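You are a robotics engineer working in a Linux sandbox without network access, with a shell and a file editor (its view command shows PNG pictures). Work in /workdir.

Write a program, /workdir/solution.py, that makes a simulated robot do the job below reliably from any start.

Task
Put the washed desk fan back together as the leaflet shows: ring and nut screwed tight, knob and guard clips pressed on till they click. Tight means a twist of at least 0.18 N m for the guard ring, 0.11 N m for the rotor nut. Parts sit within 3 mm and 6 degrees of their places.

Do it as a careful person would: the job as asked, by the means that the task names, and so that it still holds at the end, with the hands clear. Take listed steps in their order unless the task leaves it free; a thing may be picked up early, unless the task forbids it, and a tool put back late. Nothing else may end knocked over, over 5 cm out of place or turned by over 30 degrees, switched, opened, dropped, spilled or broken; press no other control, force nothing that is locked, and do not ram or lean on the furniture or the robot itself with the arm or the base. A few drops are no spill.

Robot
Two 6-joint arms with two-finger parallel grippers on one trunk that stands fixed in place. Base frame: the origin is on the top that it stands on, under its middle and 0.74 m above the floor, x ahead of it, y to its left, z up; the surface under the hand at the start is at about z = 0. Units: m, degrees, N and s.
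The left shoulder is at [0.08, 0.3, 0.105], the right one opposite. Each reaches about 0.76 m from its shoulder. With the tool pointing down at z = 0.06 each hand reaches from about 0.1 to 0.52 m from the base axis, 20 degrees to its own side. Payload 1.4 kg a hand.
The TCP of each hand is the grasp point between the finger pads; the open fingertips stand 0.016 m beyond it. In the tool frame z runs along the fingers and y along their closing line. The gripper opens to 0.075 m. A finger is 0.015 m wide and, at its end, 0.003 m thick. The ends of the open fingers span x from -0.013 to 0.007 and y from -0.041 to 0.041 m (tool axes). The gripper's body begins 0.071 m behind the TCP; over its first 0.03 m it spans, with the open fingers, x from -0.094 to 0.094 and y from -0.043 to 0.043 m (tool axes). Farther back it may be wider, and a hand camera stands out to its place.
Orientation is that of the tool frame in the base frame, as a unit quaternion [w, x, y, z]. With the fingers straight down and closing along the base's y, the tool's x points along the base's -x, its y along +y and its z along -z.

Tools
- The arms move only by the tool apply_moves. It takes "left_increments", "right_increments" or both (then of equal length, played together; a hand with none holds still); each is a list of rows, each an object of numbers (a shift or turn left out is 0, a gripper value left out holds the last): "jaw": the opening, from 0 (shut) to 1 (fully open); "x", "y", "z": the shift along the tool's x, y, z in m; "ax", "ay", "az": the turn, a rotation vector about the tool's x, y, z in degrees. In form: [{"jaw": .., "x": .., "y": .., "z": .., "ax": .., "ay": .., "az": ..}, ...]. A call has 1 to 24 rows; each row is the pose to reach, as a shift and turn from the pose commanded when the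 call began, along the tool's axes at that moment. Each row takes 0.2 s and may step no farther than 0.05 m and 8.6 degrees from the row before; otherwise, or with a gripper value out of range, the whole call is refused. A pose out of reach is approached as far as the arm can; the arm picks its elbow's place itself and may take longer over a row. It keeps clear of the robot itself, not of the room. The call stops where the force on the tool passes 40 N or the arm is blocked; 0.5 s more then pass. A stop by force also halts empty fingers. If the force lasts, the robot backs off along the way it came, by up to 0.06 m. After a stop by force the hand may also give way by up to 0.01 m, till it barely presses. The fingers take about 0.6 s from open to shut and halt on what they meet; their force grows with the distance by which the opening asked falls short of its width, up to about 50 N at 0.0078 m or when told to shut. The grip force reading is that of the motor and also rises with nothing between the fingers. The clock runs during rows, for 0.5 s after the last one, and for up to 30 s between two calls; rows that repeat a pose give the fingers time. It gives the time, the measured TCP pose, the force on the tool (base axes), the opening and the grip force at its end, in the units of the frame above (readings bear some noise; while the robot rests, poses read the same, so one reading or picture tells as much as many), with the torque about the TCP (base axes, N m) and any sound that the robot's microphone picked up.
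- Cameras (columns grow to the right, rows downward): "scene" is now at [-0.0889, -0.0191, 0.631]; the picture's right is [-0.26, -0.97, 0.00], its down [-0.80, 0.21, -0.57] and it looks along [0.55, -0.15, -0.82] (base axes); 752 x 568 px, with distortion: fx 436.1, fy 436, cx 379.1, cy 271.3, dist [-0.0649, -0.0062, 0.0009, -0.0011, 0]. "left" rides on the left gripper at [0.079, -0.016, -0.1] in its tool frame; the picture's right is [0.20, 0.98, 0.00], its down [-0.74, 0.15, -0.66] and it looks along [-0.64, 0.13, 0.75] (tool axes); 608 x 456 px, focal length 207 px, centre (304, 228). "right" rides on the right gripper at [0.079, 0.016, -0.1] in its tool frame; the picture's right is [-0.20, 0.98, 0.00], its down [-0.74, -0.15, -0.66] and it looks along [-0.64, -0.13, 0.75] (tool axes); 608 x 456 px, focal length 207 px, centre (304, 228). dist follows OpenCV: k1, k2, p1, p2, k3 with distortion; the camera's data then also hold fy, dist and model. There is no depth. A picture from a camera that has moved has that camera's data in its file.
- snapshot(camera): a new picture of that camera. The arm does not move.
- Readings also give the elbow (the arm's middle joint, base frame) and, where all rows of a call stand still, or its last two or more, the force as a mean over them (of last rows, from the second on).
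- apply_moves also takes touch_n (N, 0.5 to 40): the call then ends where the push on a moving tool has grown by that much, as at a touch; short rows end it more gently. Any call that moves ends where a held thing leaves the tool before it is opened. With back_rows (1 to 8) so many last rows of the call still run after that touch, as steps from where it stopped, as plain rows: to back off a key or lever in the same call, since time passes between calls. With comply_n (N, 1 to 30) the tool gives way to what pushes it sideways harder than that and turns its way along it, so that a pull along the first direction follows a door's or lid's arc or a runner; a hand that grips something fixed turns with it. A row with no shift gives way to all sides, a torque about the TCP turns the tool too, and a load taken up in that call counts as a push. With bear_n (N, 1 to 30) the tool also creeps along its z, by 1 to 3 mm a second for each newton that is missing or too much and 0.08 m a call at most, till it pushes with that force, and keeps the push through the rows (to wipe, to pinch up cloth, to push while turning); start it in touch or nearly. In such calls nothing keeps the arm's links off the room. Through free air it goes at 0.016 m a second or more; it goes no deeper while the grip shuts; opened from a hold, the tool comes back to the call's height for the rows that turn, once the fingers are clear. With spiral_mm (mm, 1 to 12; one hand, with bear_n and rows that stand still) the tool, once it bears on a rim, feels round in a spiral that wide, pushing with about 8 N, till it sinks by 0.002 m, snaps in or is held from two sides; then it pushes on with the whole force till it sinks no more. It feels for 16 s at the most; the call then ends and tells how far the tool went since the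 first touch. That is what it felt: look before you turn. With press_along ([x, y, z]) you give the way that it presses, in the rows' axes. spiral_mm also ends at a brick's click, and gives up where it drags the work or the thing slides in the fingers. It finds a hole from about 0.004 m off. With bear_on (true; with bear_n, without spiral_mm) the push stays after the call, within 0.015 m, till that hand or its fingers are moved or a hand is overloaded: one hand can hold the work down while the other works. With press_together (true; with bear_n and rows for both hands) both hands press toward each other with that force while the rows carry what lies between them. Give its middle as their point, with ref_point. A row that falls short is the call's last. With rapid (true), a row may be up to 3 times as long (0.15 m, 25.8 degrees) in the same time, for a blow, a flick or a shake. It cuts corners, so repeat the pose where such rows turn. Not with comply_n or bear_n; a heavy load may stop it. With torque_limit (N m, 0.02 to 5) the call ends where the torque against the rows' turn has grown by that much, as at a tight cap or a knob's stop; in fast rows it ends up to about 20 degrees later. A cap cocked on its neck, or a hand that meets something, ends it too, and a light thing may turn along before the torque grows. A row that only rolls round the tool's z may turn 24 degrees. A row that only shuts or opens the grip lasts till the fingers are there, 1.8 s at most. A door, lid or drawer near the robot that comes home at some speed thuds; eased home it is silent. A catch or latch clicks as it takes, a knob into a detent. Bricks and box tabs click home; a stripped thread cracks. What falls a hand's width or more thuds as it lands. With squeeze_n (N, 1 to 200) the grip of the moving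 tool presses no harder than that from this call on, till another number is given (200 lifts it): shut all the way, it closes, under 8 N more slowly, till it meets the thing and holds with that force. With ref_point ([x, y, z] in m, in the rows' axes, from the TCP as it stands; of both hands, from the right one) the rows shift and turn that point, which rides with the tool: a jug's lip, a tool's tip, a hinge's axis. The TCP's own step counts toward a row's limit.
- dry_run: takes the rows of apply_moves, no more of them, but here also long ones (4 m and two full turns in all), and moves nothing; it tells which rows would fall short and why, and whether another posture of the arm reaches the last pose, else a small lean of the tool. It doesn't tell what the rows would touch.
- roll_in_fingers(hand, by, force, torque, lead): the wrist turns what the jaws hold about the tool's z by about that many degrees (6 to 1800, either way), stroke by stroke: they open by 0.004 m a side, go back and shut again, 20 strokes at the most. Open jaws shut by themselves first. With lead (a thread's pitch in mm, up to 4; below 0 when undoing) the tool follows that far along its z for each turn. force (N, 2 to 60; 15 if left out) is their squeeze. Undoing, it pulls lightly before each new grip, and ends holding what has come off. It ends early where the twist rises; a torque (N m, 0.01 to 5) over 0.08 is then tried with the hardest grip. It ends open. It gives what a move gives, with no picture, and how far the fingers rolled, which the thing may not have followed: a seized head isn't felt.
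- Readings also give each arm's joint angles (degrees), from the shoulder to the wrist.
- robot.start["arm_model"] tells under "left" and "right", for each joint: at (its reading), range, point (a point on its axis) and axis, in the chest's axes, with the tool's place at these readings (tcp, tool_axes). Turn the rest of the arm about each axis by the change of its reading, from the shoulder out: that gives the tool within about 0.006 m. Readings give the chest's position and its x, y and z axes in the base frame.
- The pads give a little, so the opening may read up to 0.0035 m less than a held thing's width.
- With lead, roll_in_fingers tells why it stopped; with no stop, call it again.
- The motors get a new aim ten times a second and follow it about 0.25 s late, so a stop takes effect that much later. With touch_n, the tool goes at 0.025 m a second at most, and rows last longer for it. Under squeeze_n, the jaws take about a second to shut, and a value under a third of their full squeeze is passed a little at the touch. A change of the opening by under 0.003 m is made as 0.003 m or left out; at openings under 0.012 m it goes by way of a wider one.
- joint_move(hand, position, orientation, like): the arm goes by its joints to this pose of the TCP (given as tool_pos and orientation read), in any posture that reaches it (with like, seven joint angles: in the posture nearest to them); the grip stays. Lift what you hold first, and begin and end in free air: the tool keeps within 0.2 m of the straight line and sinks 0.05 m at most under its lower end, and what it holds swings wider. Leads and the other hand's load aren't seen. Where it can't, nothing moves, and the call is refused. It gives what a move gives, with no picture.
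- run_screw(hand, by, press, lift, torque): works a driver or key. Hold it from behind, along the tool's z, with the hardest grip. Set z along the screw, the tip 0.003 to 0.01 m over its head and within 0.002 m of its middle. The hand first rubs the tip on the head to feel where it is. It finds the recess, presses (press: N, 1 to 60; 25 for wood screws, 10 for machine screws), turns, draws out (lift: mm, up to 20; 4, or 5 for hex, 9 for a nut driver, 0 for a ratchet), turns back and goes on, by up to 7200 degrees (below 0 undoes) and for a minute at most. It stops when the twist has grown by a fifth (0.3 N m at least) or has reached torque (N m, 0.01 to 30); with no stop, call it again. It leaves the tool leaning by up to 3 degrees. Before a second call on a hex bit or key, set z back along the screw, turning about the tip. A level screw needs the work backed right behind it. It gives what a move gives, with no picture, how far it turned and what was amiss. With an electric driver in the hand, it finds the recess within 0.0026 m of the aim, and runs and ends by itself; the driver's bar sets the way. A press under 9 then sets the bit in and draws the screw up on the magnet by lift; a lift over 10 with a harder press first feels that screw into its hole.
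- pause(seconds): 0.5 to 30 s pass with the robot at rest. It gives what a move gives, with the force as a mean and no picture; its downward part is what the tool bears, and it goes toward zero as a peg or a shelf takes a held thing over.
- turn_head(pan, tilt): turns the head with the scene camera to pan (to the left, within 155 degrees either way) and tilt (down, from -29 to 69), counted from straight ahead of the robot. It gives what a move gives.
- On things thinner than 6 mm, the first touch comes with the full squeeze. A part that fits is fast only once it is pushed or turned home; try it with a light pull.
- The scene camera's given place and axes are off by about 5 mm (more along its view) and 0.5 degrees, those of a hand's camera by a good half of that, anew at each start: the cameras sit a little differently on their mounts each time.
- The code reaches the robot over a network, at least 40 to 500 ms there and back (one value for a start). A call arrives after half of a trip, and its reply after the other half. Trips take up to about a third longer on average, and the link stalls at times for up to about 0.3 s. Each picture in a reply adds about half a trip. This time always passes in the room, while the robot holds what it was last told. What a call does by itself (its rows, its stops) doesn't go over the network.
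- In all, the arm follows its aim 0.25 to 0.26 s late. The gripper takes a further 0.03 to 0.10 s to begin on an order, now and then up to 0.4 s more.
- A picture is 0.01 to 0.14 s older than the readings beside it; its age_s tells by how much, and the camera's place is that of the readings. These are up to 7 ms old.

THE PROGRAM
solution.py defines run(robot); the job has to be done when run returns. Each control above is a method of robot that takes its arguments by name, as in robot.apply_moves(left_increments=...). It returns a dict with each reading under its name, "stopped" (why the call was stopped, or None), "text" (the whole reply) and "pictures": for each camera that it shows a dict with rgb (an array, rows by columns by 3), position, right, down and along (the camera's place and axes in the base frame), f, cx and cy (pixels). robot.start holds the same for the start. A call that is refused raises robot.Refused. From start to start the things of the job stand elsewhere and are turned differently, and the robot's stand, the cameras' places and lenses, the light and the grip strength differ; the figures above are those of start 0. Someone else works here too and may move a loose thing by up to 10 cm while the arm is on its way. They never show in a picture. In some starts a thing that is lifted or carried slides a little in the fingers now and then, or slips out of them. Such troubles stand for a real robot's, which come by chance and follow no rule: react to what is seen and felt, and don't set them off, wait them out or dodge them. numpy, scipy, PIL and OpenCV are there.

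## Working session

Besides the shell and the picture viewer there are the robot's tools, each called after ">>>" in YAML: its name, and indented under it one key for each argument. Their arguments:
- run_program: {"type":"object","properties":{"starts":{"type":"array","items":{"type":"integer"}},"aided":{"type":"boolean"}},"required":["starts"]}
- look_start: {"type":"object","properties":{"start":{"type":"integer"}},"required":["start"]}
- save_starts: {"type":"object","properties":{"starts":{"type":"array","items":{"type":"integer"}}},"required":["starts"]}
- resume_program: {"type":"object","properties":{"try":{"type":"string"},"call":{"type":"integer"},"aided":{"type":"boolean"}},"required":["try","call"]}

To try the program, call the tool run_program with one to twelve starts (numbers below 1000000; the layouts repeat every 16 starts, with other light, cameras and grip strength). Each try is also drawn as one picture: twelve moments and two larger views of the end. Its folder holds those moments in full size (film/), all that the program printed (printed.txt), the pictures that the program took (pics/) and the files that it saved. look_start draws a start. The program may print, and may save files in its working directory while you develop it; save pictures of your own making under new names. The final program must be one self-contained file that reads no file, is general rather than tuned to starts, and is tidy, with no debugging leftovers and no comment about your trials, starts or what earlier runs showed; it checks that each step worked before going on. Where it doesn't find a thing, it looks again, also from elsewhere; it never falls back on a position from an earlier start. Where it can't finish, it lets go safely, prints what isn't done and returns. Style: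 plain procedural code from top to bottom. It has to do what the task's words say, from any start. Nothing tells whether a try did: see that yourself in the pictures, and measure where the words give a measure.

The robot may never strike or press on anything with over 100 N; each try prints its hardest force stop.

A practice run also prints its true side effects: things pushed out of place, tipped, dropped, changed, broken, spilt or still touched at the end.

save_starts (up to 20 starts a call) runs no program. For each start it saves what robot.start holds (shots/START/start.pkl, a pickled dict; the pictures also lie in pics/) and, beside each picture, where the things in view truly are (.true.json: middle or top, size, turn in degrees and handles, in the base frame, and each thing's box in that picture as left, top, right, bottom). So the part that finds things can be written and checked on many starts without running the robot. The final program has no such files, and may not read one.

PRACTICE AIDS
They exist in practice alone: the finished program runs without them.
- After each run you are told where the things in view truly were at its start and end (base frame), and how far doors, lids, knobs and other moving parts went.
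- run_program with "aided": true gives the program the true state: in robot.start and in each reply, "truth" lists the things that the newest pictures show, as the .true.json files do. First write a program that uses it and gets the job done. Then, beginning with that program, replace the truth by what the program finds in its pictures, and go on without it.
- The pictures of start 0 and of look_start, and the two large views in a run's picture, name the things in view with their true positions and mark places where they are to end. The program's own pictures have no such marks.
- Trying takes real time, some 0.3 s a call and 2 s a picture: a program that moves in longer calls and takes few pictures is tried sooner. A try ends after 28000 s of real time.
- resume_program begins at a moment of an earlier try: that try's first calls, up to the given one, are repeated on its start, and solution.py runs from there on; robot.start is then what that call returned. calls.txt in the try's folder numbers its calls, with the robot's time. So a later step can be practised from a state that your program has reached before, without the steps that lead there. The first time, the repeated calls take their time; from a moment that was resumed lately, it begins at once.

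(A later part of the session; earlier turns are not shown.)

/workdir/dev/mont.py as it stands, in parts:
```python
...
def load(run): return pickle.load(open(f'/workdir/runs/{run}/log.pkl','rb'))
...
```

```bash
cd /workdir; cat src/c_cameras.py src/d_shapes.py
```

```text
# ----------------------------------------------------------------- cameras

HEAD = dict(mount=np.eye(4))


def make_view(name, picture):
    view = dict(name=name, rgb=picture['rgb'], given=given_pose(picture), clock=NOW['reply']['clock'],
                f=np.array([picture['f'], picture.get('fy', picture['f'])]),
                centre=np.array([picture['cx'], picture['cy']]), dist=np.array(picture.get('dist', np.zeros(5))),
                arms={h: (ARM[h]['q'].copy(), ARM[h]['slack'].copy(), NOW['reply'][h + '_finger_gap']) for h in HANDS})
    view['pose'] = modelled_pose(view)
    return view


def look(name):
    return make_view(name, call('snapshot', camera=name)['pictures'][name])


def modelled_pose(view):
    """Where the camera truly was, by the calibration."""
    name = view['name']
    if name == 'scene':
        return view['given'] @ HEAD['mount']
    q, slack, _ = view['arms'][name]
    return true_tool(name, q, slack) @ ARM[name]['camera'] @ ARM[name]['mount']


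def to_pixels(view, local):
    """Pixels of points given in the camera's frame."""
    xy = local[..., :2] / np.maximum(local[..., 2:], 1e-3)
    if view['name'] == 'scene':
        k1, k2, p1, p2, k3 = view['dist']
        x, y = xy[..., 0], xy[..., 1]
        r2 = np.minimum(x * x + y * y, 2.)
        scale = 1 + r2 * (k1 + r2 * (k2 + r2 * k3))
        xy = np.stack([x * scale + 2 * p1 * x * y + p2 * (r2 + 2 * x * x),
                       y * scale + p1 * (r2 + 2 * y * y) + 2 * p2 * x * y], -1)
    return xy * view['f'] + view['centre'] - 0.5


def project(view, points):
    return to_pixels(view, apply(inv(view['pose']), points))


def rays(view, pixels):
    """Directions of these pixels in the camera's frame, with a depth of one."""
    pixels = np.asarray(pixels, float).reshape(-1, 2)
    local = np.ones((len(pixels), 3))
    local[:, :2] = (pixels + 0.5 - view['centre']) / view['f']
    for _ in range(6 if view['name'] == 'scene' else 0):
        local[:, :2] += (pixels - to_pixels(view, local)) / view['f']
    return local


def on_level(view, pixels, height):
    """Where the rays of these pixels meet a level plane."""
    d = rays(view, pixels) @ view['pose'][:3, :3].T
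    origin = view['pose'][:3, 3]
    return origin + d * ((height - origin[2]) / np.minimum(d[:, 2:], -1e-3))


def sample(image, pixels):
    pixels = np.asarray(pixels, np.float32)
    return cv2.remap(image, pixels[..., 0], pixels[..., 1], cv2.INTER_LINEAR, borderMode=cv2.BORDER_REPLICATE)


def inside(view, pixels, border=2):
    height, width = view['rgb'].shape[:2]
    return np.all((pixels > border) & (pixels < np.array([width, height]) - 1 - border), -1)


# ------------------------------------------------------------- calibration
# Marks on the room, seen from several postures, give the joint offsets and the camera mounts.

def find_marks(view):
    """Finds features in the picture as turned to face straight ahead, where they look alike from all postures."""
    facing = orthonormal([[0, -1, 0], [-0.34, 0, -0.94], [0.94, 0, -0.34]])
    focal, centre = (420., [500, 60]) if view['name'] == 'scene' else (300., [560, 330])
    turn = view['pose'][:3, :3].T @ facing
    grid = np.stack([*np.meshgrid(np.arange(1120.), np.arange(800.)), np.ones((800, 1120))], -1)
    grid[..., :2] = (grid[..., :2] - centre) / focal
    local = grid @ turn.T
    pixels = to_pixels(view, local).astype(np.float32)
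    grey = cv2.cvtColor(view['rgb'], cv2.COLOR_RGB2GRAY)
    free = np.ones_like(grey)
    if view['name'] != 'scene':
        free[175:] = cv2.erode(np.uint8(cv2.blur(grey, (7, 7)) > 0.5 * np.median(grey)), np.ones((13, 13)))[175:]
        free[275:, 125:485] = 0
    mask = np.uint8(inside(view, pixels, 4) & (local[..., 2] > 0.3 * np.linalg.norm(local, axis=-1))) * sample(free, pixels)
    turned = cv2.remap(grey, pixels[..., 0], pixels[..., 1], cv2.INTER_CUBIC)
    sift = cv2.SIFT_create(1500, contrastThreshold=0.025, enable_precise_upscale=True)
    points, view['looks'] = sift.detectAndCompute(turned, mask)
    local = np.array([[(k.pt[0] - centre[0]) / focal, (k.pt[1] - centre[1]) / focal, 1] for k in points]).reshape(-1, 3) @ turn.T
    view['marks'] = local[:, :2] / local[:, 2:]
    view['matches'] = {}


def match_marks(a, b):
    if min(len(a['marks']), len(b['marks'])) < 20:
        return np.zeros((0, 2), int)
    pairs = np.array([(m.queryIdx, m.trainIdx) for m, n in cv2.BFMatcher().knnMatch(a['looks'], b['looks'], k=2)
                      if m.distance < 0.72 * n.distance], int).reshape(-1, 2)
    if len(pairs) < 15:
        return pairs[:0]
    _, fits = cv2.findEssentialMat(a['marks'][pairs[:, 0]], b['marks'][pairs[:, 1]], np.eye(3), cv2.RANSAC, 0.999, 0.005)
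    return pairs[fits.ravel() > 0] if fits is not None and fits.sum() >= 15 else pairs[:0]


def mark_tracks(views):
    """For each sighting of a mark that three or more views share: the view, the mark and where it was seen."""
    first = np.cumsum([0] + [len(v['marks']) for v in views])
    links = []
    for i, a in enumerate(views):
        nearest = sorted(range(i), key=lambda k: norm(gap(a['pose'], views[k]['pose']) * ([1] * 3 + [0.1] * 3)))
        for k in nearest[:6] + nearest[6::3]:
            if k not in a['matches']:
                a['matches'][k] = match_marks(a, views[k])
        links += [pairs + [first[i], first[k]] for k, pairs in a['matches'].items()]
    links = np.vstack(links)
    _, mark = connected_components(sparse.coo_matrix((np.ones(len(links)), links.T), (first[-1],) * 2), directed=False)
    seer = np.repeat(np.arange(len(views)), np.diff(first))
    count = np.bincount(mark)
    keep = ((count >= 3) & (np.bincount(np.unique(np.c_[mark, seer], axis=0)[:, 0]) >= 0.85 * count))[mark]
    return seer[keep], np.unique(mark[keep], return_inverse=True)[1], np.vstack([v['marks'] for v in views])[keep]


def sum_by(index, values, count):
    picker = sparse.csr_matrix((np.ones(len(index)), (index, np.arange(len(index)))), (count, len(index)))
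    return (picker @ values.reshape(len(index), -1)).reshape(count, *values.shape[1:])


def calibration_values():
    mount = lambda t: gap(np.eye(4), t)
    return np.concatenate([np.concatenate([mount(ARM[h]['mount']), ARM[h]['offset'], ARM[h]['shift']]) for h in HANDS]
                          + [mount(HEAD['mount'])])


def set_calibration(values):
    for hand, v in zip(HANDS, values[:30].reshape(2, 15)):
        ARM[hand].update(mount=nudged(np.eye(4), v[:6]), offset=v[6:12], shift=v[12:])
    HEAD['mount'] = nudged(np.eye(4), values[30:])


def calibration_levers(view):
    """How the view's modelled pose changes with each calibration value."""
    j = np.zeros((6, 36))
    first = 30 if view['name'] == 'scene' else 15 * HANDS.index(view['name'])
    t = modelled_pose(view)
    j[:3, first:first + 3] = j[3:, first + 3:first + 6] = t[:3, :3]
    if view['name'] != 'scene':
        _, points, axes = chain(view['name'], link_angles(view['name'], view['arms'][view['name']][0]))
        j[:, first + 6:first + 12] = levers(t[:3, 3], points, axes)
        j[:3, first + 12:first + 15] = np.eye(3)
    return j


def calibrate(views):
    """Bundle adjustment of marks, views and calibration. Returns how many sightings fit in each view."""
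    for view in views:
        if 'marks' not in view:
            find_marks(view)
    seer, mark, seen = mark_tracks(views)
    n_views, n_marks = len(views), mark.max() + 1
    poses = np.array([modelled_pose(v) for v in views])
    focal = np.array([v['f'][0] for v in views])[seer, None]
    d = np.einsum('nij,nj->ni', poses[seer, :3, :3], np.c_[seen, np.ones(len(seen))])
    across = np.eye(3) - d[:, :, None] * d[:, None] / (d * d).sum(1)[:, None, None]
    guess = poses[seer, :3, 3] + 0.5 * d
    marks = np.linalg.solve(sum_by(mark, across + 0.002 * np.eye(3), n_marks),
                            sum_by(mark, across @ poses[seer, :3, 3:] + 0.002 * guess[..., None], n_marks))[..., 0]
    doubt = np.array(2 * ([3 * MM] * 3 + [0.25 * DEG] * 3 + [4 * DEG] * 6 + [8 * MM, 4 * MM, 1.5 * MM])
                     + [5 * MM] * 3 + [0.5 * DEG] * 3)
    wobble = np.array([0.35 * MM] * 3 + [0.07 * DEG] * 3)
    for turn in range(22):
        arms = marks[mark] - poses[seer, :3, 3]
        local = np.einsum('nji,nj->ni', poses[seer, :3, :3], arms)
        depth = np.maximum(local[:, 2:], 0.02)
        miss = (seen - local[:, :2] / depth) * focal
        size, scale = np.linalg.norm(miss, axis=1), max(0.4, 25 * 0.7 ** turn)
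        weight = ((local[:, 2] > 0.04) * (size < max(3., 20 * scale)) / (1 + (size / scale) ** 2) / scale ** 2)[:, None, None]
        lens = np.concatenate([np.broadcast_to(np.eye(2), (len(seen), 2, 2)), (-local[:, :2] / depth)[..., None]], 2)
        by_mark = lens * (focal / depth)[..., None] @ poses[seer, :3, :3].transpose(0, 2, 1)
        by_view = np.concatenate([-by_mark, np.cross(by_mark, arms[:, None])], 2)
        mark_t, view_t = weight * by_mark.transpose(0, 2, 1), weight * by_view.transpose(0, 2, 1)
        spread = np.linalg.inv(sum_by(mark, mark_t @ by_mark, n_marks) + 30 * np.eye(3))
        pull = sum_by(mark, mark_t @ miss[..., None], n_marks)
        ties = sum_by(mark * n_views + seer, view_t @ by_mark, n_marks * n_views).reshape(n_marks, -1, 3)
        h, g = np.zeros((6 * n_views + 36,) * 2), np.zeros(6 * n_views + 36)
        h[:-36, :-36] -= np.tensordot(ties @ spread, ties, ([0, 2], [0, 2]))
        g[:-36] = sum_by(seer, view_t @ miss[..., None], n_views).ravel() - (ties @ spread @ pull).sum(0).ravel()
        for k, block in enumerate(sum_by(seer, view_t @ by_view, n_views)):
            h[6 * k:6 * k + 6, 6 * k:6 * k + 6] += block
            j = np.zeros((6, len(g)))
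            j[:, 6 * k:6 * k + 6], j[:, -36:] = np.eye(6), -calibration_levers(views[k])
            j /= wobble[:, None]
            h += j.T @ j
            g += j.T @ (gap(poses[k], modelled_pose(views[k])) / wobble)
        h[-36:, -36:] += np.diag(doubt ** -2.)
        g[-36:] -= calibration_values() / doubt ** 2
        step = np.linalg.solve(h, g)
        marks += (spread @ (pull - ties.transpose(0, 2, 1) @ step[:-36, None]))[..., 0]
        poses = np.array([nudged(t, s) for t, s in zip(poses, step[:-36].reshape(-1, 6))])
        set_calibration(calibration_values() + step[-36:])
    for view, t in zip(views, poses):
        view['pose'] = t
    return np.bincount(seer, size < 1., n_views)


# ------------------------------------------------------------------ shapes
# A shape is made of convex solids, sharp edges and wires. Its origin is the middle of its
# underside; the body's lies under the motor, with x toward the knob. Sizes are given in mm.

def circle(radius, centre=(0, 0), count=0):
    angles = np.linspace(0, 2 * math.pi, count or int(np.clip(3 * radius, 24, 128)), endpoint=False)
    return np.c_[np.cos(angles), np.sin(angles)] * radius + centre


def square(half, count=12):
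    side = np.c_[np.full(count, half), np.linspace(-half, half, count + 2)[1:-1]]
    return np.vstack([side @ rot(UP * k * math.pi / 2)[:2, :2].T for k in range(4)])


def corners(x0, x1, half, yaw=0.):
    return np.array([[x0, -half], [x1, -half], [x1, half], [x0, half]]) @ rot(UP * yaw)[:2, :2].T


def at_height(outline, z):
    return np.c_[outline, np.full(len(outline), z)] * MM


def solid(colour, points):
    planes = ConvexHull(points).equations
    return dict(colour=colour, points=points, planes=planes[np.unique(planes.round(4), axis=0, return_index=True)[1]],
                centre=points.mean(0), radius=np.linalg.norm(points - points.mean(0), axis=1).max())


def slab(colour, outline, z0, z1):
    return solid(colour, np.vstack([at_height(outline, z0), at_height(outline, z1)]))


def lathe(colour, profile, centre=(0, 0)):
    count = len(circle(max(r for r, _ in profile)))
    return solid(colour, np.vstack([at_height(circle(r, centre, count), z) for r, z in profile]))


def edge(outline, z, side=1, face=1):
    """Where a level face (up 1, down -1) meets a wall (outer 1, inner -1): points, tangents and both normals."""
    points = at_height(outline, z)
    ahead, behind = np.roll(points, -1, 0) - points, points - np.roll(points, 1, 0)
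    straight = np.abs(np.linalg.norm(ahead, axis=1) - np.linalg.norm(behind, axis=1)) < 1e-6
    along = (ahead + behind) / np.linalg.norm(ahead + behind, axis=1)[:, None]
    return np.stack([points, along, side * np.cross(along, UP), np.tile(face * UP, (len(points), 1))], 1)[straight]


def hoop(radius, z):
    return edge(circle(radius), z)[:, :2]


def spokes(inner, outer, count):
    """Thirty-two wires between two (radius, height) places."""
    profile = np.linspace(inner, outer, count) * MM
    points = np.c_[profile[:, 0], np.zeros(count), profile[:, 1]]
    one = np.stack([points, np.tile((points[-1] - points[0]) / norm(points[-1] - points[0]), (count, 1))], 1)
    return np.vstack([one @ rot(UP * (k + 0.5) * math.pi / 16).T for k in range(32)])


def shape(solids, edges=(), wires=(), folds=0):
    """Folds: in how many turns about its axis the shape looks the same; 0 for any turn."""
    return dict(solids=solids, edges=np.vstack([np.zeros((0, 4, 3)), *edges]),
                wires=np.vstack([np.zeros((0, 2, 3)), *wires]), folds=folds)


def base_outline(inset):
    return np.vstack([circle(r - inset, (x, s * y), 48) for s in (1, -1) for x, y, r in ((104.3, 20, 33.5), (-33.7, 34, 36.6))])


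def blade(yaw):
    rim = np.array([(16, -6.6, 4.7), (34, -18.4, 4.4), (46, -22.7, 4.5), (59.3, -19.4, 4.7), (72.7, -3, 4), (71.2, 18, 10.4),
                    (62, 39, 18), (50, 43.2, 18), (40.7, 40.5, 19.4), (32, 30, 19.3), (16, 4.4, 18.2)]) * MM
    return solid('green', np.vstack([rim, rim - UP * 1.5 * MM]) @ rot(UP * yaw).T)


KNOB_PIN = np.array([112.5, 0.])
LUGS = [math.pi / 4 + k * math.pi / 2 for k in range(4)]
PINS = [101 * np.array([math.cos(a), math.sin(a)]) for a in LUGS]
SHAPES = {
    'body': shape(
        [solid('green', np.vstack([at_height(base_outline(i), z) for i, z in ((0, 4), (0, 16), (1.2, 18.8), (4, 20))])),
         lathe('green', [(23, 37), (33.6, 49), (36, 59), (36, 105)]),
         *[slab(None, corners(-13, 13, 5) + (0, y), 20, 82) for y in (-45, 45)],
         *[slab(None, corners(-12, 12, 12) + (0, y), 57, 82) for y in (-46, 46)],
         slab('cream', corners(-15, 15, 15), 105, 108.7), lathe('cream', [(13, 108.7), (13, 119.3), (12, 121)]),
         lathe('steel', [(6.3, 121), (6.3, 126.2)]), lathe('steel', [(3.9, 126.2), (3.9, 166.6), (2.7, 168)]),
         lathe('steel', [(3, 20), (3, 30), (1.6, 31.3)], KNOB_PIN)],
        [edge(circle(36), 105), edge(square(15), 108.7), edge(circle(6.3), 126.2)], folds=1),
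    'knob': shape([lathe('cream', [(13.1, 0), (13.1, 14.1), (10.5, 16)])], [edge(circle(13.1), 14.1)]),
    'rear guard': shape(
        [part for a, pin in zip(LUGS, PINS) for part in
         (slab('cream', corners(89, 109, 7.8, a), 43, 48), lathe('cream', [(3, 48), (3, 60.6), (1.6, 62)], pin))],
        [edge(square(28, 16), 4), edge(square(15.2), 4, -1), edge(square(15.2), 0, -1, -1),
         edge(circle(91), 48), edge(circle(84.5), 48, -1), edge(circle(91), 42, 1, -1), edge(circle(84.5), 42, -1, -1)],
        [spokes((42, 5.9), (77, 13.7), 6), spokes((81, 16), (84.4, 35), 4), hoop(81, 12.5)], folds=4),
    'ring': shape([lathe('orange', [(21.7, 0), (21.7, 12)])], [edge(circle(21.8), 12), edge(circle(13.1), 12, -1)]),
    'rotor': shape([lathe('green', [(18, 0), (18, 30)]), *[blade(k * math.pi / 2) for k in range(4)]],
                   [edge(circle(18), 30), edge(circle(4.1), 30, -1)], folds=4),
    'nut': shape([lathe('orange', [(14, 0), (14, 14.5), (12, 17.7), (5.3, 20)])], [edge(circle(14), 14.5)]),
    'front guard': shape(
        [lathe('green', [(22, 33), (22, 46), (20.3, 48)]), *[lathe(None, [(8.6, 0), (8.6, 4)], pin) for pin in PINS]],
        [edge(circle(22), 46), edge(circle(91), 6), edge(circle(84.5), 6, -1), edge(circle(91), 0, 1, -1),
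         *[edge(circle(r, pin), 4, side) for pin in PINS for r, side in ((8.7, 1), (3.2, -1))]],
        [spokes((32, 31.3), (77, 23.9), 7), spokes((87.5, 11), (82.8, 18), 2), hoop(80, 23.8)], folds=4),
    'clip': shape([lathe('green', [(7.1, 0), (7.1, 13.5), (5, 15)])], [edge(circle(7.1), 13.5)]),
}


def gripper_solids(opening):
    """The fingers and the palm in the tool frame, a little oversize, for what they hide."""
    inner = [(-7, -1, 17.5), (7.5, -1, 17.5), (-46, -1, -26), (-70, -1, -60), (10.5, -1, -68)]
    outer = [(-7, 4.5, 17.5), (7.5, 4.5, 17.5), (-46, 16, -26), (-70, 22, -68), (10.5, 22, -68)]
    finger = np.array(inner + outer) * MM + [0, opening / 2, 0]
    return [solid(None, finger), solid(None, finger * [1, -1, 1]), slab(None, corners(-100, 11, 52), -105, -57)]
```

```bash
cd /workdir; cat src/e_fitting.py dev/devlib.py dev/geo.py dev/mont.py; cat solution.py
```

```text
# ----------------------------------------------------------------- fitting
# A thing is a dict with its kind, its pose and its doubt: how far that pose may be off, along
# and about the base axes. Fitting moves things till their outlines lie on the pictures' edges.

def thing(kind, place, across=3 * MM, up=1.5 * MM, lean=0.3 * DEG, turn=2 * DEG):
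    return dict(kind=kind, pose=place, doubt=np.array([across, across, up, lean, lean, turn]))


def colour_share(rgb, colour):
    """From 0 to 1, how much these pixels look like the colour."""
    r, g, b = np.moveaxis(np.log(np.asarray(rgb, np.float32) + 6), -1, 0)
    if colour == 'green':
        value = (np.minimum(g - r, g - b) - 0.05) / 0.08
    elif colour == 'orange':
        value = (r - g - 0.42) / 0.2
    else:
        value = np.minimum((r - g + 0.04) / 0.06, (0.33 - r + g) / 0.1)
    return np.clip(value + 0.5, 0, 1)


def blockers(view, things):
    """The solids that may hide something in this view, each with its pose."""
    found = [(t['pose'], s) for t in things for s in SHAPES[t['kind']]['solids']]
    for hand, (q, slack, opening) in view['arms'].items():
        if (hand, 'solids') not in view:
            view[hand, 'solids'] = gripper_solids(opening)
        own = view['pose'] @ inv(ARM[hand]['camera'] @ ARM[hand]['mount'])
        tool = own if hand == view['name'] else true_tool(hand, q, slack)
        found += [(tool, s) for s in view[hand, 'solids']]
    return found


def unhidden(eye, points, solids, own):
    """Whether each point is seen from the eye. Own names the solid whose outline it is part of."""
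    seen = np.ones(len(points), bool)
    length = np.linalg.norm(points - eye, axis=1)
    ways = (points - eye) / length[:, None]
    for place, s in solids:
        centre = apply(place, s['centre']) - eye
        near = np.flatnonzero(seen & (centre @ centre - (ways @ centre) ** 2 < s['radius'] ** 2) & (own != id(s)))
        normals = s['planes'][:, :3] @ place[:3, :3].T
        rate = ways[near] @ normals.T
        cross = -(normals @ (eye - place[:3, 3]) + s['planes'][:, 3]) / np.where(np.abs(rate) < 1e-9, 1e-9, rate)
        enter, leave = np.where(rate < 0, cross, 0).max(1), np.where(rate < 0, 9, cross).min(1)
        seen[near] = np.minimum(leave, length[near]) - enter < np.where(leave > length[near] - MM, 1.2 * MM, 0.)
    return seen


def outline_of(view, place, s, spacing):
    """Points and tangents round a solid's silhouette."""
    local = apply(inv(view['pose']) @ place, s['points'])
    if local[:, 2].min() < 0.005:
        return np.zeros((0, 2, 3))
    flat = local[:, :2] / local[:, 2:] * view['f']
    order = cv2.convexHull(flat.astype(np.float32), returnPoints=False).ravel()
    order = np.append(order, order[0])
    way = np.append(0, np.cumsum(np.linalg.norm(np.diff(flat[order], axis=0), axis=1) + 1e-9))
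    stops = np.linspace(0, way[-1], int(np.clip(way[-1] / spacing, 12, 240)), endpoint=False)
    k = np.searchsorted(way, stops, 'right') - 1
    a, b = s['points'][order[k]], s['points'][order[k + 1]]
    points = a + (b - a) * ((stops - way[k]) / np.diff(way)[k])[:, None]
    return np.stack([points, (b - a) / np.linalg.norm(b - a, axis=1)[:, None]], 1)


def traces(view, item, solids, spacing=2.5):
    """The visible points of a thing's outlines, edges and wires, with their normals in the picture."""
    form, place, eye = SHAPES[item['kind']], item['pose'], view['pose'][:3, 3]
    to_eye = apply(inv(place), eye) - form['edges'][:, 0]
    facing = np.einsum('nkj,nj->nk', form['edges'][:, 2:], to_eye / np.linalg.norm(to_eye, axis=1)[:, None]).max(1) > 0.05
    groups = [('edge', 0, form['edges'][facing, :2]), ('wire', 0, form['wires'])]
    groups += [(s['colour'], id(s), outline_of(view, place, s, spacing)) for s in form['solids'] if s['colour']]
    rows = np.vstack([g[2] for g in groups])
    sort, own = (np.repeat([g[k] for g in groups], [len(g[2]) for g in groups]) for k in (0, 1))
    points = apply(place, rows[:, 0])
    pixels = project(view, points)
    along = project(view, points + 1e-4 * rows[:, 1] @ place[:3, :3].T) - pixels
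    along /= np.linalg.norm(along, axis=1)[:, None] + 1e-12
    depth = apply(inv(view['pose']), points)[:, 2]
    keep = inside(view, pixels, 3) & (depth > 0.02)
    keep[keep] = unhidden(eye, points[keep], solids, own[keep])
    last = len(keep) - 1 - np.unique(np.round(pixels[::-1] / 1.5) @ [1, 4096], return_index=True)[1]
    keep &= np.isin(np.arange(len(keep)), last) | (own != 0)
    return dict(local=rows[keep, 0], points=points[keep], pixels=pixels[keep], sort=sort[keep], own=own[keep],
                normals=along[keep, ::-1] * [1, -1], scale=view['f'][0] / depth[keep])


def find_edges(view, trace, span):
    """For each traced point: how far along its normal the picture's edge lies, and how clear it is."""
    if 'smooth' not in view:
        view['smooth'] = cv2.GaussianBlur(view['rgb'].astype(np.float32), (0, 0), 0.6)
    steps = np.arange(-span - 4, span + 4.1, 0.5)
    line = trace['pixels'][:, None] + steps[:, None] * trace['normals'][:, None]
    sideways = trace['normals'][:, None, ::-1] * [1, -1]
    profile = sum(sample(view['smooth'], line + k * sideways) for k in (-1, 0, 1)) / 3
    shifted = lambda k: profile[:, 8 + k:len(steps) - 8 + k]
    level = np.sqrt(shifted(0).mean(2) + 25)
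    strength = np.linalg.norm(shifted(1) - shifted(-1), axis=2) / level
    for colour in ('green', 'orange', 'cream'):
        rows = trace['sort'] == colour
        within, beyond = colour_share(shifted(-4)[rows], colour), colour_share(shifted(4)[rows], colour)
        strength[rows] *= (0.15 + 0.85 * within) * (1 - 0.4 * beyond * (colour != 'cream'))
    for k, rows in ((3, trace['scale'] < 1000), (5, trace['scale'] >= 1000)):
        rows = rows & (trace['sort'] == 'wire')
        ridge = (2 * shifted(0) - shifted(k) - shifted(-k))[rows].mean(2)
        strength[rows] = np.maximum(ridge - 0.3 * np.abs(shifted(k) - shifted(-k))[rows].mean(2), 0) / level[rows]
    steps, before, here, after = steps[9:-9], strength[:, :-2], strength[:, 1:-1], strength[:, 2:]
    merit = np.sqrt(here) * ((here >= before) & (here > after)) * np.exp(-0.5 * (steps / (0.6 * span)) ** 2)
    rows, best = np.arange(len(merit)), merit.argmax(1)
    before, here, after = before[rows, best], here[rows, best], after[rows, best]
    offset = steps[best] + np.clip(0.25 * (after - before) / np.maximum(2 * here - before - after, 1e-6), -0.25, 0.25)
    return offset, np.clip((here - 0.25) / 0.9, 0, 1) * (merit[rows, best] > 0)


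def fit(views, things, others=(), spans=(3, 2.2, 1.5, 1, 0.7), sway=(0.4 * MM, 0.08 * DEG)):
    """Refines the things' poses, and a little the views'. Each thing is told how well it fits and how sure it is."""
    views = [dict(view) for view in views]
    movers = list(things) + views
    first = [m['pose'] for m in movers]
    doubt = np.concatenate([t['doubt'] for t in things] + [np.repeat(sway, 3) for _ in views])
    for span in spans:
        rows, misses, weights, owners = [np.zeros((0, len(doubt)))], [[]], [[]], [[]]
        for v, view in enumerate(views, len(things)):
            solids = blockers(view, list(things) + list(others))
            for k, item in enumerate(things):
                trace = traces(view, item, solids)
                points = trace['points']
                if len(points) < 4:
                    continue
                pixels = round(np.clip(span * MM * np.median(trace['scale']), 2 + (span > 2), 12))
                offset, clarity = find_edges(view, trace, pixels)
                slope = np.stack([((project(view, points + e) - trace['pixels']) * trace['normals']).sum(1)
                                  for e in 1e-5 * np.eye(3)], 1) / 1e-5
                j = np.zeros((len(points), len(doubt)))
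                j[:, 6 * k:6 * k + 6] = np.c_[slope, np.cross(points - item['pose'][:3, 3], slope)]
                j[:, 6 * v:6 * v + 6] = -np.c_[slope, np.cross(points - view['pose'][:3, 3], slope)]
                rows, misses = rows + [j / pixels], misses + [offset / pixels]
                weights, owners = weights + [clarity], owners + [np.full(len(points), k)]
        j, miss, clarity, owner = (np.concatenate(a) for a in (rows, misses, weights, owners))
        drift = np.concatenate([gap(a, m['pose']) for a, m in zip(first, movers)])
        step = np.zeros(len(doubt))
        for width in (0.6, 0.4, 0.3, 0.3):
            weight = 5 * clarity / (1 + ((miss - j @ step) / width) ** 2) ** 2
            spread = np.linalg.inv(j.T * weight @ j + np.diag(doubt ** -2.))
            step = spread @ (j.T * weight @ miss - drift / doubt ** 2)
        for mover, s in zip(movers, step.reshape(-1, 6)):
            mover['pose'] = nudged(mover['pose'], s)
    hit = (np.abs(miss - j @ step) < 0.4) * np.minimum(1, 3 * clarity)
    for k, item in enumerate(things):
        item.update(fits=hit[owner == k].sum() / max(20, (owner == k).sum()), seen=int((owner == k).sum()),
                    spread=spread[6 * k:6 * k + 6, 6 * k:6 * k + 6])
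    return views


def edge_field(view, blur):
    """Per pixel, how surely an edge runs there and which way: the structure tensor, normalised."""
    if ('field', blur) not in view:
        image = np.sqrt(cv2.GaussianBlur(view['rgb'].astype(np.float32), (0, 0), 0.7) + 15)
        gx, gy = (cv2.Sobel(image, cv2.CV_32F, *d) / 8 for d in ((1, 0), (0, 1)))
        parts = np.stack([(gx * gx - gy * gy).sum(2), 2 * (gx * gy).sum(2), (gx * gx + gy * gy).sum(2)], 2)
        parts = parts[..., :2] / (parts[..., 2:] + 0.3 ** 2)
        view['field', blur] = cv2.GaussianBlur(parts, (0, 0), blur)
    return view['field', blur]


def scores(view, item, steps, blur, others=()):
    """How well the thing's traces lie on edges of the picture after each of these steps."""
    trace = traces(view, item, blockers(view, [item, *others]))
    pick = np.unique(np.linspace(0, len(trace['points']) - 1, 300).astype(int))[:len(trace['points'])]
    if len(pick) < 8:
        return np.zeros(len(steps))
    arms, (nx, ny) = trace['points'][pick] - item['pose'][:3, 3], trace['normals'][pick].T
    pixels = project(view, trace['points'][pick] + steps[:, None, :3] + np.cross(steps[:, None, 3:], arms))
    field = sample(edge_field(view, blur), pixels) * inside(view, pixels)[..., None]
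    return (field[..., 0] * (nx * nx - ny * ny) + field[..., 1] * 2 * nx * ny).mean(1)


def search(views, item, others=()):
    """Moves the thing to the place within its doubt where it lies best on the pictures' edges."""
    draws = np.random.default_rng(0).standard_normal((600, 6)) * item['doubt']
    draws[0] = 0
    for size, blur in ((1., 3.), (0.4, 1.5), (0.15, 1.)):
        merit = sum(scores(view, item, draws * size, blur, others) for view in views)
        item['pose'] = nudged(item['pose'], size * draws[merit.argmax()])
    return item
# development glue: loads src/*.py into one namespace and logs all calls
import glob, pickle, time, os, sys
for _f in sorted(glob.glob('/workdir/src/*.py')):
    exec(compile(open(_f).read(), _f, 'exec'), globals())
np.set_printoptions(precision=2, suppress=True, linewidth=170)
LOG = []
class Logged:
    def __init__(s, robot): s._r = robot; s.start = robot.start; s.Refused = robot.Refused; LOG.clear(); LOG.append(('start', robot.start, None))
    def __getattr__(s, n):
        def f(**kw):
            r = getattr(s._r, n)(**kw); LOG.append((n, r, kw)); return r
        return f
def begin(robot):
    NOW['robot'] = Logged(robot)
    for h in HANDS: set_up_arm(h, robot.start)
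    take_readings(robot.start)
def save(): pickle.dump(LOG, open('log.pkl', 'wb'))
def truth(name, r=None):
    if r is None: r = [x[1] for x in LOG if 'truth' in x[1]][-1]
    return [x for x in r['truth'] if x['name'] == name]
def replay(run):
    """Views of a logged run, by call number."""
    L = pickle.load(open(f'/workdir/runs/{run}/log.pkl', 'rb')); V = {}
    for h in HANDS: set_up_arm(h, L[0][1])
    HEAD['mount'] = np.eye(4)
    for i, (n, r, kw) in enumerate(L):
        if 'left_tool_pos' in r: take_readings(r)
        if n == 'snapshot': V[i] = make_view(kw['camera'], r['pictures'][kw['camera']]); V[i]['i'] = i
    return L, V
import sys; sys.path.insert(0,'/workdir/dev')
from devlib import *
import mont
RUN=globals().get('RUN',('004_start3','geo4'))
L,_V=replay(RUN[0])
vals,V=pickle.load(open('/workdir/v/%s.pkl'%RUN[1],'rb'))
set_calibration(vals)
def rect(view, origin, ex, ey, w, h, s):
    """picture resampled on a plane (mm grid), s px per mm"""
    u,v=np.meshgrid((np.arange(int(w*s))/s-w/2)*MM,(h/2-np.arange(int(h*s))/s)*MM)
    P=np.array(origin)+u[...,None]*np.array(ex)+v[...,None]*np.array(ey)
    px=project(view,P).astype(np.float32)
    return cv2.remap(view['rgb'],px[...,0],px[...,1],cv2.INTER_CUBIC)
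def grid(im,w,h,s,u0=0,v0=0,step=10):
    im=im.copy(); o=im.copy()
    for k in range(-400,401,step):
        x=int(round((k-u0+w/2)*s)); y=int(round((h/2-(k-v0))*s))
        if 0<=x<im.shape[1]: cv2.line(o,(x,0),(x,im.shape[0]),(0,0,255),1); cv2.putText(im,str(k),(x+1,im.shape[0]-4),0,0.35,(255,255,0),1)
        if 0<=y<im.shape[0]: cv2.line(o,(0,y),(im.shape[1],y),(0,0,255),1); cv2.putText(im,str(k),(1,y-2),0,0.35,(255,255,0),1)
    return cv2.addWeighted(im,0.75,o,0.25,0)
def side(view, c, w, h, s, step=10):
    c=np.array(c,float); d=c-view['pose'][:3,3]; d[2]=0; d/=norm(d)
    ex=np.cross(d,UP)
    return mont.lab(grid(rect(view,c,ex,UP,w,h,s),w,h,s,0,c[2]*1000,step),view.get('i',''))
def top(view,c,yaw,w,h,s,step=10):
    R=rot(UP*yaw)
    return mont.lab(grid(rect(view,c,R[:,0],R[:,1],w,h,s),w,h,s,0,0,step),view.get('i',''))
def tri(obs):
    A=np.zeros((3,3)); b=np.zeros(3)
    for v,px in obs:
        d=(rays(v,px)@v['pose'][:3,:3].T)[0]; d/=norm(d); M=np.eye(3)-np.outer(d,d); A+=M; b+=M@v['pose'][:3,3]
    return np.linalg.solve(A,b)
def overlay(view, things, others=(), size=500, pad=12, span=3, box=None):
    S=blockers(view,list(things)+list(others)); TR=[traces(view,t,S) for t in things]; TR=[t for t in TR if len(t['points'])]
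    if not TR: return np.zeros((size,size,3),np.uint8)
    P=np.vstack([t['pixels'] for t in TR]); lo,hi=P.min(0)-pad,P.max(0)+pad; c=(lo+hi)/2; w=(hi-lo).max()
    if box is not None: c=project(view,box[0]); w=box[1]
    s=size/w; M=np.array([[s,0,size/2-c[0]*s],[0,s,size/2-c[1]*s]])
    if view['name']!='scene': M=np.array([[-s,0,size/2+c[0]*s],[0,-s,size/2+c[1]*s]])
    im=cv2.warpAffine(view['rgb'],M,(size,size),flags=cv2.INTER_CUBIC)
    for t in TR:
        off,cl=find_edges(view,t,span)
        for p,n,o,c_ in zip(t['pixels'],t['normals'],off,cl):
            a=M@[*p,1]; b=M@[*(p+n*o),1]
            if c_>0.15: cv2.line(im,tuple((a*16).astype(int)),tuple((b*16).astype(int)),(255,0,255),1,cv2.LINE_AA,4)
            cv2.circle(im,tuple((a*16).astype(int)),20,(0,0,255) if c_>0.15 else (255,0,0),-1,cv2.LINE_AA,4)
    return mont.lab(im,view.get('i',''))
NAMES={'desk fan body':'body','rear guard':'rear guard','fan rotor':'rotor','front guard':'front guard','speed knob':'knob','guard ring':'ring','rotor nut':'nut','guard clip':'clip'}
def true_pose(t):
    y=t['yaw']*DEG; p=np.array(t['centre']); p[2]=t['foot_top_z'][0]
    if t['name']=='desk fan body': y-=math.pi/2; p[:2]-=0.034*np.array([math.cos(y),math.sin(y)])
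    return upright(p,y)
import sys, pickle, numpy as np, cv2
from PIL import Image
def load(run): return pickle.load(open(f'/workdir/runs/{run}/log.pkl','rb'))
def pic(L,i):
    p=L[i][1]['pictures']; return list(p.values())[0]
def mont(ims, cols, out):
    h=max(i.shape[0] for i in ims); w=max(i.shape[1] for i in ims)
    rows=(len(ims)+cols-1)//cols
    A=np.zeros((rows*h,cols*w,3),np.uint8)
    for k,i in enumerate(ims): A[k//cols*h:k//cols*h+i.shape[0],k%cols*w:k%cols*w+i.shape[1]]=i
    Image.fromarray(A).save('/workdir/v/'+out+'.png')
def lab(im,t):
    im=np.ascontiguousarray(im); cv2.putText(im,str(t),(4,16),0,0.55,(255,255,0),2); return im
def crop(im,cx,cy,w,h,s):
    M=np.array([[s,0,-(cx-w/2+.5)*s+s-.5],[0,s,-(cy-h/2+.5)*s+s-.5]],float)
    return cv2.warpAffine(im,M,(int(w*s),int(h*s)),flags=cv2.INTER_CUBIC)
if __name__=='__main__':
    L=load(sys.argv[1]); idx=[int(a) for a in sys.argv[4:]]
    mont([lab(pic(L,i)['rgb'][::-1,::-1] if pic(L,i)['rgb'].shape[0]<500 else pic(L,i)['rgb'].copy(),i) for i in idx],int(sys.argv[3]),sys.argv[2])
import sys
sys.path.insert(0, '/workdir/dev')
from devlib import *
def eased(h, q):
    P = in_steps(h, [q]); a = ([ARM[h]['aim']] + P)[-2]
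    return P[:-1] + [q + (a - q) * f for f in (0.5, 0.25, 0.1, 0.03, 0)]
def run(robot):
    begin(robot); D = []
    for h, s in (('right', 1), ('left', -1)):
        Q = motor_angles(h, pose(around(h, s * 0.2, 0.33, 0.24), hand_axes(s * 0.2, 0.55)))
        play({h: eased(h, Q)})
        for js in ((0, 3), (1, 4), (2, 5)):
            for ramp in (1, -1, 1):
                for k in range(9):
                    d = np.zeros(6); d[list(js)] = ramp * np.array([0.12, 0.25, 0.25, 0.2, 0.2, 0.2])[list(js)] * DEG
                    a = ARM[h]['aim']; play({h: [a + 0.7 * d, a + d]})
                    D.append((h, js, (ARM[h]['aim'] - Q) / DEG, (ARM[h]['q'] - Q) / DEG))
            play({h: eased(h, Q)})
    pickle.dump(D, open('D.pkl', 'wb')); save()
```

View /workdir/start0/pics/000_scene.png

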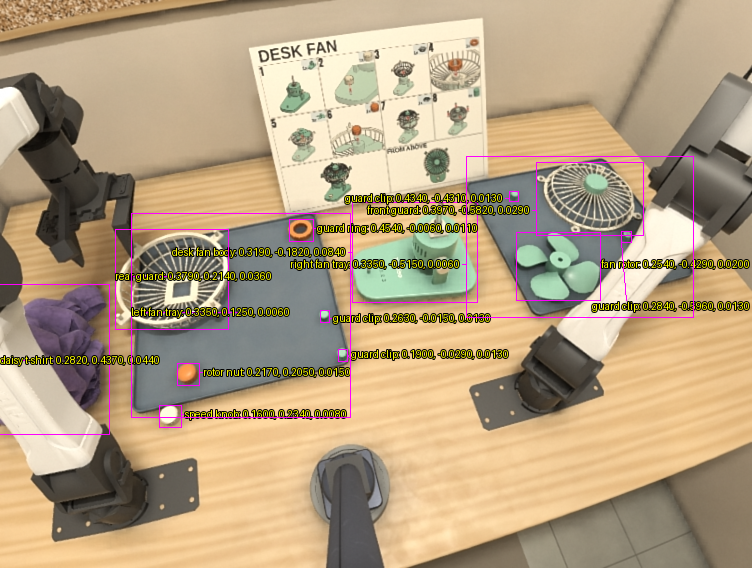

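```bash
cd /workdir; python - <<'E'
import json,glob,pickle
import numpy as np
for n in range(16):
    T={}
    for f in glob.glob(f'shots/{n}/pics/*.true.json'):
        d=json.load(open(f))
        L=d if isinstance(d,list) else d.get('things',d)
        for t in L: T[(t['name'],tuple(np.round(t['centre'],3)))]=t
    print(n, '; '.join(f"{k[0].replace('guard ','g').replace('desk fan ','')[:9]} {k[1][0]:.2f},{k[1][1]:.2f}"+(f" y{t['yaw']:.0f}" if 'body' in k[0] or 'leaf' in k[0] else '') for k,t in sorted(T.items())))
E
ls runs/009_start15; cat runs/009_start15/calls.txt | head -20
```

```text
0 daisy t-s 0.28,0.44; body 0.32,-0.18 y177; fan rotor 0.25,-0.43; front gua 0.40,-0.58; gclip 0.19,-0.03; gclip 0.26,-0.01; gclip 0.28,-0.60; gclip 0.43,-0.43; gring 0.45,-0.01; left fan  0.34,0.12; rear guar 0.38,0.21; right fan 0.34,-0.52; rotor nut 0.22,0.20; speed kno 0.16,0.23
1 daisy t-s 0.28,0.54; body 0.37,-0.09 y-105; leaflet 0.60,-0.10 y-90; fan rotor 0.25,-0.33; front gua 0.40,-0.48; gclip 0.20,0.12; gclip 0.21,-0.50; gclip 0.23,0.15; gclip 0.27,-0.57; gring 0.39,0.10; left fan  0.34,0.23; rear guar 0.45,0.27; right fan 0.34,-0.41; rotor nut 0.24,0.21; speed kno 0.26,0.34
2 daisy t-s 0.33,0.49; body 0.40,-0.13 y100; leaflet 0.65,-0.14 y-90; fan rotor 0.30,-0.38; front gua 0.45,-0.53; gclip 0.22,0.21; gclip 0.26,-0.55; gclip 0.26,-0.60; gclip 0.33,0.23; gring 0.46,0.06; left fan  0.36,0.16; rear guar 0.46,0.26; right fan 0.39,-0.47; rotor nut 0.28,0.17; speed kno 0.49,0.13
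3 daisy t-s 0.33,0.59; body 0.42,-0.05 y-90; leaflet 0.65,-0.04 y-90; fan rotor 0.30,-0.28; front gua 0.45,-0.43; gclip 0.20,0.26; gclip 0.33,-0.43; gclip 0.33,0.17; gclip 0.46,-0.31; gring 0.47,0.17; left fan  0.39,0.28; rear guar 0.38,0.38; right fan 0.39,-0.36; rotor nut 0.41,0.18; speed kno 0.24,0.22
4 body 0.39,0.17 y87; leaflet 0.65,0.15 y-90; fan rotor 0.30,-0.08; front gua 0.45,-0.23; gclip 0.21,-0.23; gclip 0.24,0.54; gclip 0.30,0.32; gclip 0.52,-0.11; gring 0.45,0.38; left fan  0.39,0.47; rear guar 0.42,0.57; right fan 0.39,-0.17; rotor nut 0.34,0.41; speed kno 0.27,0.33
5 body 0.41,0.20 y-83; leaflet 0.65,0.15 y-90; fan rotor 0.30,-0.08; front gua 0.45,-0.23; gclip 0.24,-0.22; gclip 0.31,0.35; gclip 0.37,0.39; gclip 0.46,-0.09; gring 0.48,0.34; left fan  0.39,0.47; rear guar 0.44,0.54; right fan 0.39,-0.17; rotor nut 0.41,0.36; speed kno 0.27,0.44
6 daisy t-s 0.33,0.49; body 0.42,-0.09 y90; leaflet 0.65,-0.16 y-90; fan rotor 0.30,-0.38; front gua 0.45,-0.53; gclip 0.24,-0.61; gclip 0.25,0.22; gclip 0.28,-0.55; gclip 0.33,0.17; gring 0.43,0.08; left fan  0.39,0.17; rear guar 0.40,0.29; right fan 0.39,-0.47; rotor nut 0.51,0.14; speed kno 0.45,0.15
7 body 0.41,0.19 y-88; leaflet 0.65,0.15 y-90; fan rotor 0.30,-0.08; front gua 0.45,-0.23; gclip 0.24,-0.32; gclip 0.32,0.45; gclip 0.39,0.30; gclip 0.48,-0.12; gring 0.47,0.36; left fan  0.39,0.47; rear guar 0.45,0.52; right fan 0.39,-0.17; rotor nut 0.41,0.39; speed kno 0.25,0.55
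8 daisy t-s 0.28,0.54; body 0.36,-0.06 y-95; leaflet 0.60,-0.10 y-90; fan rotor 0.25,-0.33; front gua 0.40,-0.48; gclip 0.20,0.11; gclip 0.23,-0.59; gclip 0.27,-0.56; gclip 0.33,0.15; gring 0.39,0.12; left fan  0.34,0.23; rear guar 0.43,0.29; right fan 0.34,-0.41; rotor nut 0.27,0.22; speed kno 0.23,0.21
9 daisy t-s 0.33,0.59; body 0.41,-0.04 y-81; leaflet 0.65,-0.04 y-90; fan rotor 0.30,-0.28; front gua 0.45,-0.43; gclip 0.21,0.34; gclip 0.24,0.28; gclip 0.30,-0.49; gclip 0.50,-0.29; gring 0.50,0.09; left fan  0.36,0.29; rear guar 0.37,0.38; right fan 0.39,-0.36; rotor nut 0.40,0.18; speed kno 0.24,0.22
10 daisy t-s 0.33,0.49; body 0.42,-0.15 y-82; leaflet 0.65,-0.14 y-90; fan rotor 0.30,-0.38; front gua 0.45,-0.53; gclip 0.21,0.15; gclip 0.24,-0.65; gclip 0.28,-0.66; gclip 0.29,0.13; gring 0.50,-0.01; left fan  0.39,0.17; rear guar 0.44,0.27; right fan 0.39,-0.47; rotor nut 0.26,0.27; speed kno 0.22,-0.00
11 daisy t-s 0.33,0.49; body 0.39,-0.11 y72; leaflet 0.65,-0.14 y-90; fan rotor 0.30,-0.38; front gua 0.45,-0.53; gclip 0.21,-0.50; gclip 0.24,0.27; gclip 0.32,-0.55; gclip 0.38,0.16; gring 0.48,0.07; left fan  0.37,0.18; rear guar 0.38,0.27; right fan 0.39,-0.47; rotor nut 0.44,0.14; speed kno 0.51,0.15
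12 daisy t-s 0.33,0.59; body 0.43,-0.06 y-87; leaflet 0.65,-0.04 y-90; fan rotor 0.30,-0.28; front gua 0.45,-0.43; gclip 0.23,0.30; gclip 0.23,0.33; gclip 0.31,-0.41; gclip 0.32,-0.46; gring 0.46,0.15; left fan  0.37,0.27; rear guar 0.46,0.34; right fan 0.39,-0.36; rotor nut 0.31,0.18; speed kno 0.24,0.14
13 body 0.42,0.20 y-88; leaflet 0.65,0.15 y-90; fan rotor 0.30,-0.08; front gua 0.45,-0.23; gclip 0.21,-0.31; gclip 0.22,0.30; gclip 0.26,0.46; gclip 0.34,-0.22; gring 0.47,0.36; left fan  0.39,0.47; rear guar 0.44,0.54; right fan 0.39,-0.17; rotor nut 0.34,0.39; speed kno 0.39,0.34
14 body 0.41,0.16 y-93; leaflet 0.65,0.15 y-90; fan rotor 0.30,-0.08; front gua 0.45,-0.23; gclip 0.21,-0.33; gclip 0.25,-0.21; gclip 0.26,0.30; gclip 0.30,0.40; gring 0.45,0.37; left fan  0.39,0.47; rear guar 0.49,0.55; right fan 0.39,-0.17; rotor nut 0.32,0.36
15 daisy t-s 0.33,0.59; body 0.42,-0.08 y95; leaflet 0.65,-0.04 y-90; fan rotor 0.29,-0.30; front gua 0.44,-0.45; gclip 0.24,0.13; gclip 0.27,0.24; gclip 0.32,-0.53; gring 0.44,0.16; left fan  0.37,0.27; rear guar 0.36,0.38; right fan 0.38,-0.38; rotor nut 0.30,0.14; speed kno 0.38,0.17
calls.txt
film
film.png
log.pkl
pics
printed.txt
solution.py
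1 2.8 s apply_moves
2 5.6 s apply_moves
3 7.6 s apply_moves
4 7.7 s snapshot
5 10.4 s apply_moves
6 10.5 s snapshot
7 12.9 s apply_moves
8 13.0 s snapshot
9 16.5 s apply_moves
10 16.6 s snapshot
11 19.8 s apply_moves
12 19.9 s snapshot
13 22.8 s apply_moves
14 22.9 s snapshot
15 25.6 s apply_moves
16 25.6 s snapshot
17 28.3 s apply_moves
18 28.4 s snapshot
19 33.0 s apply_moves
20 35.0 s apply_moves
```

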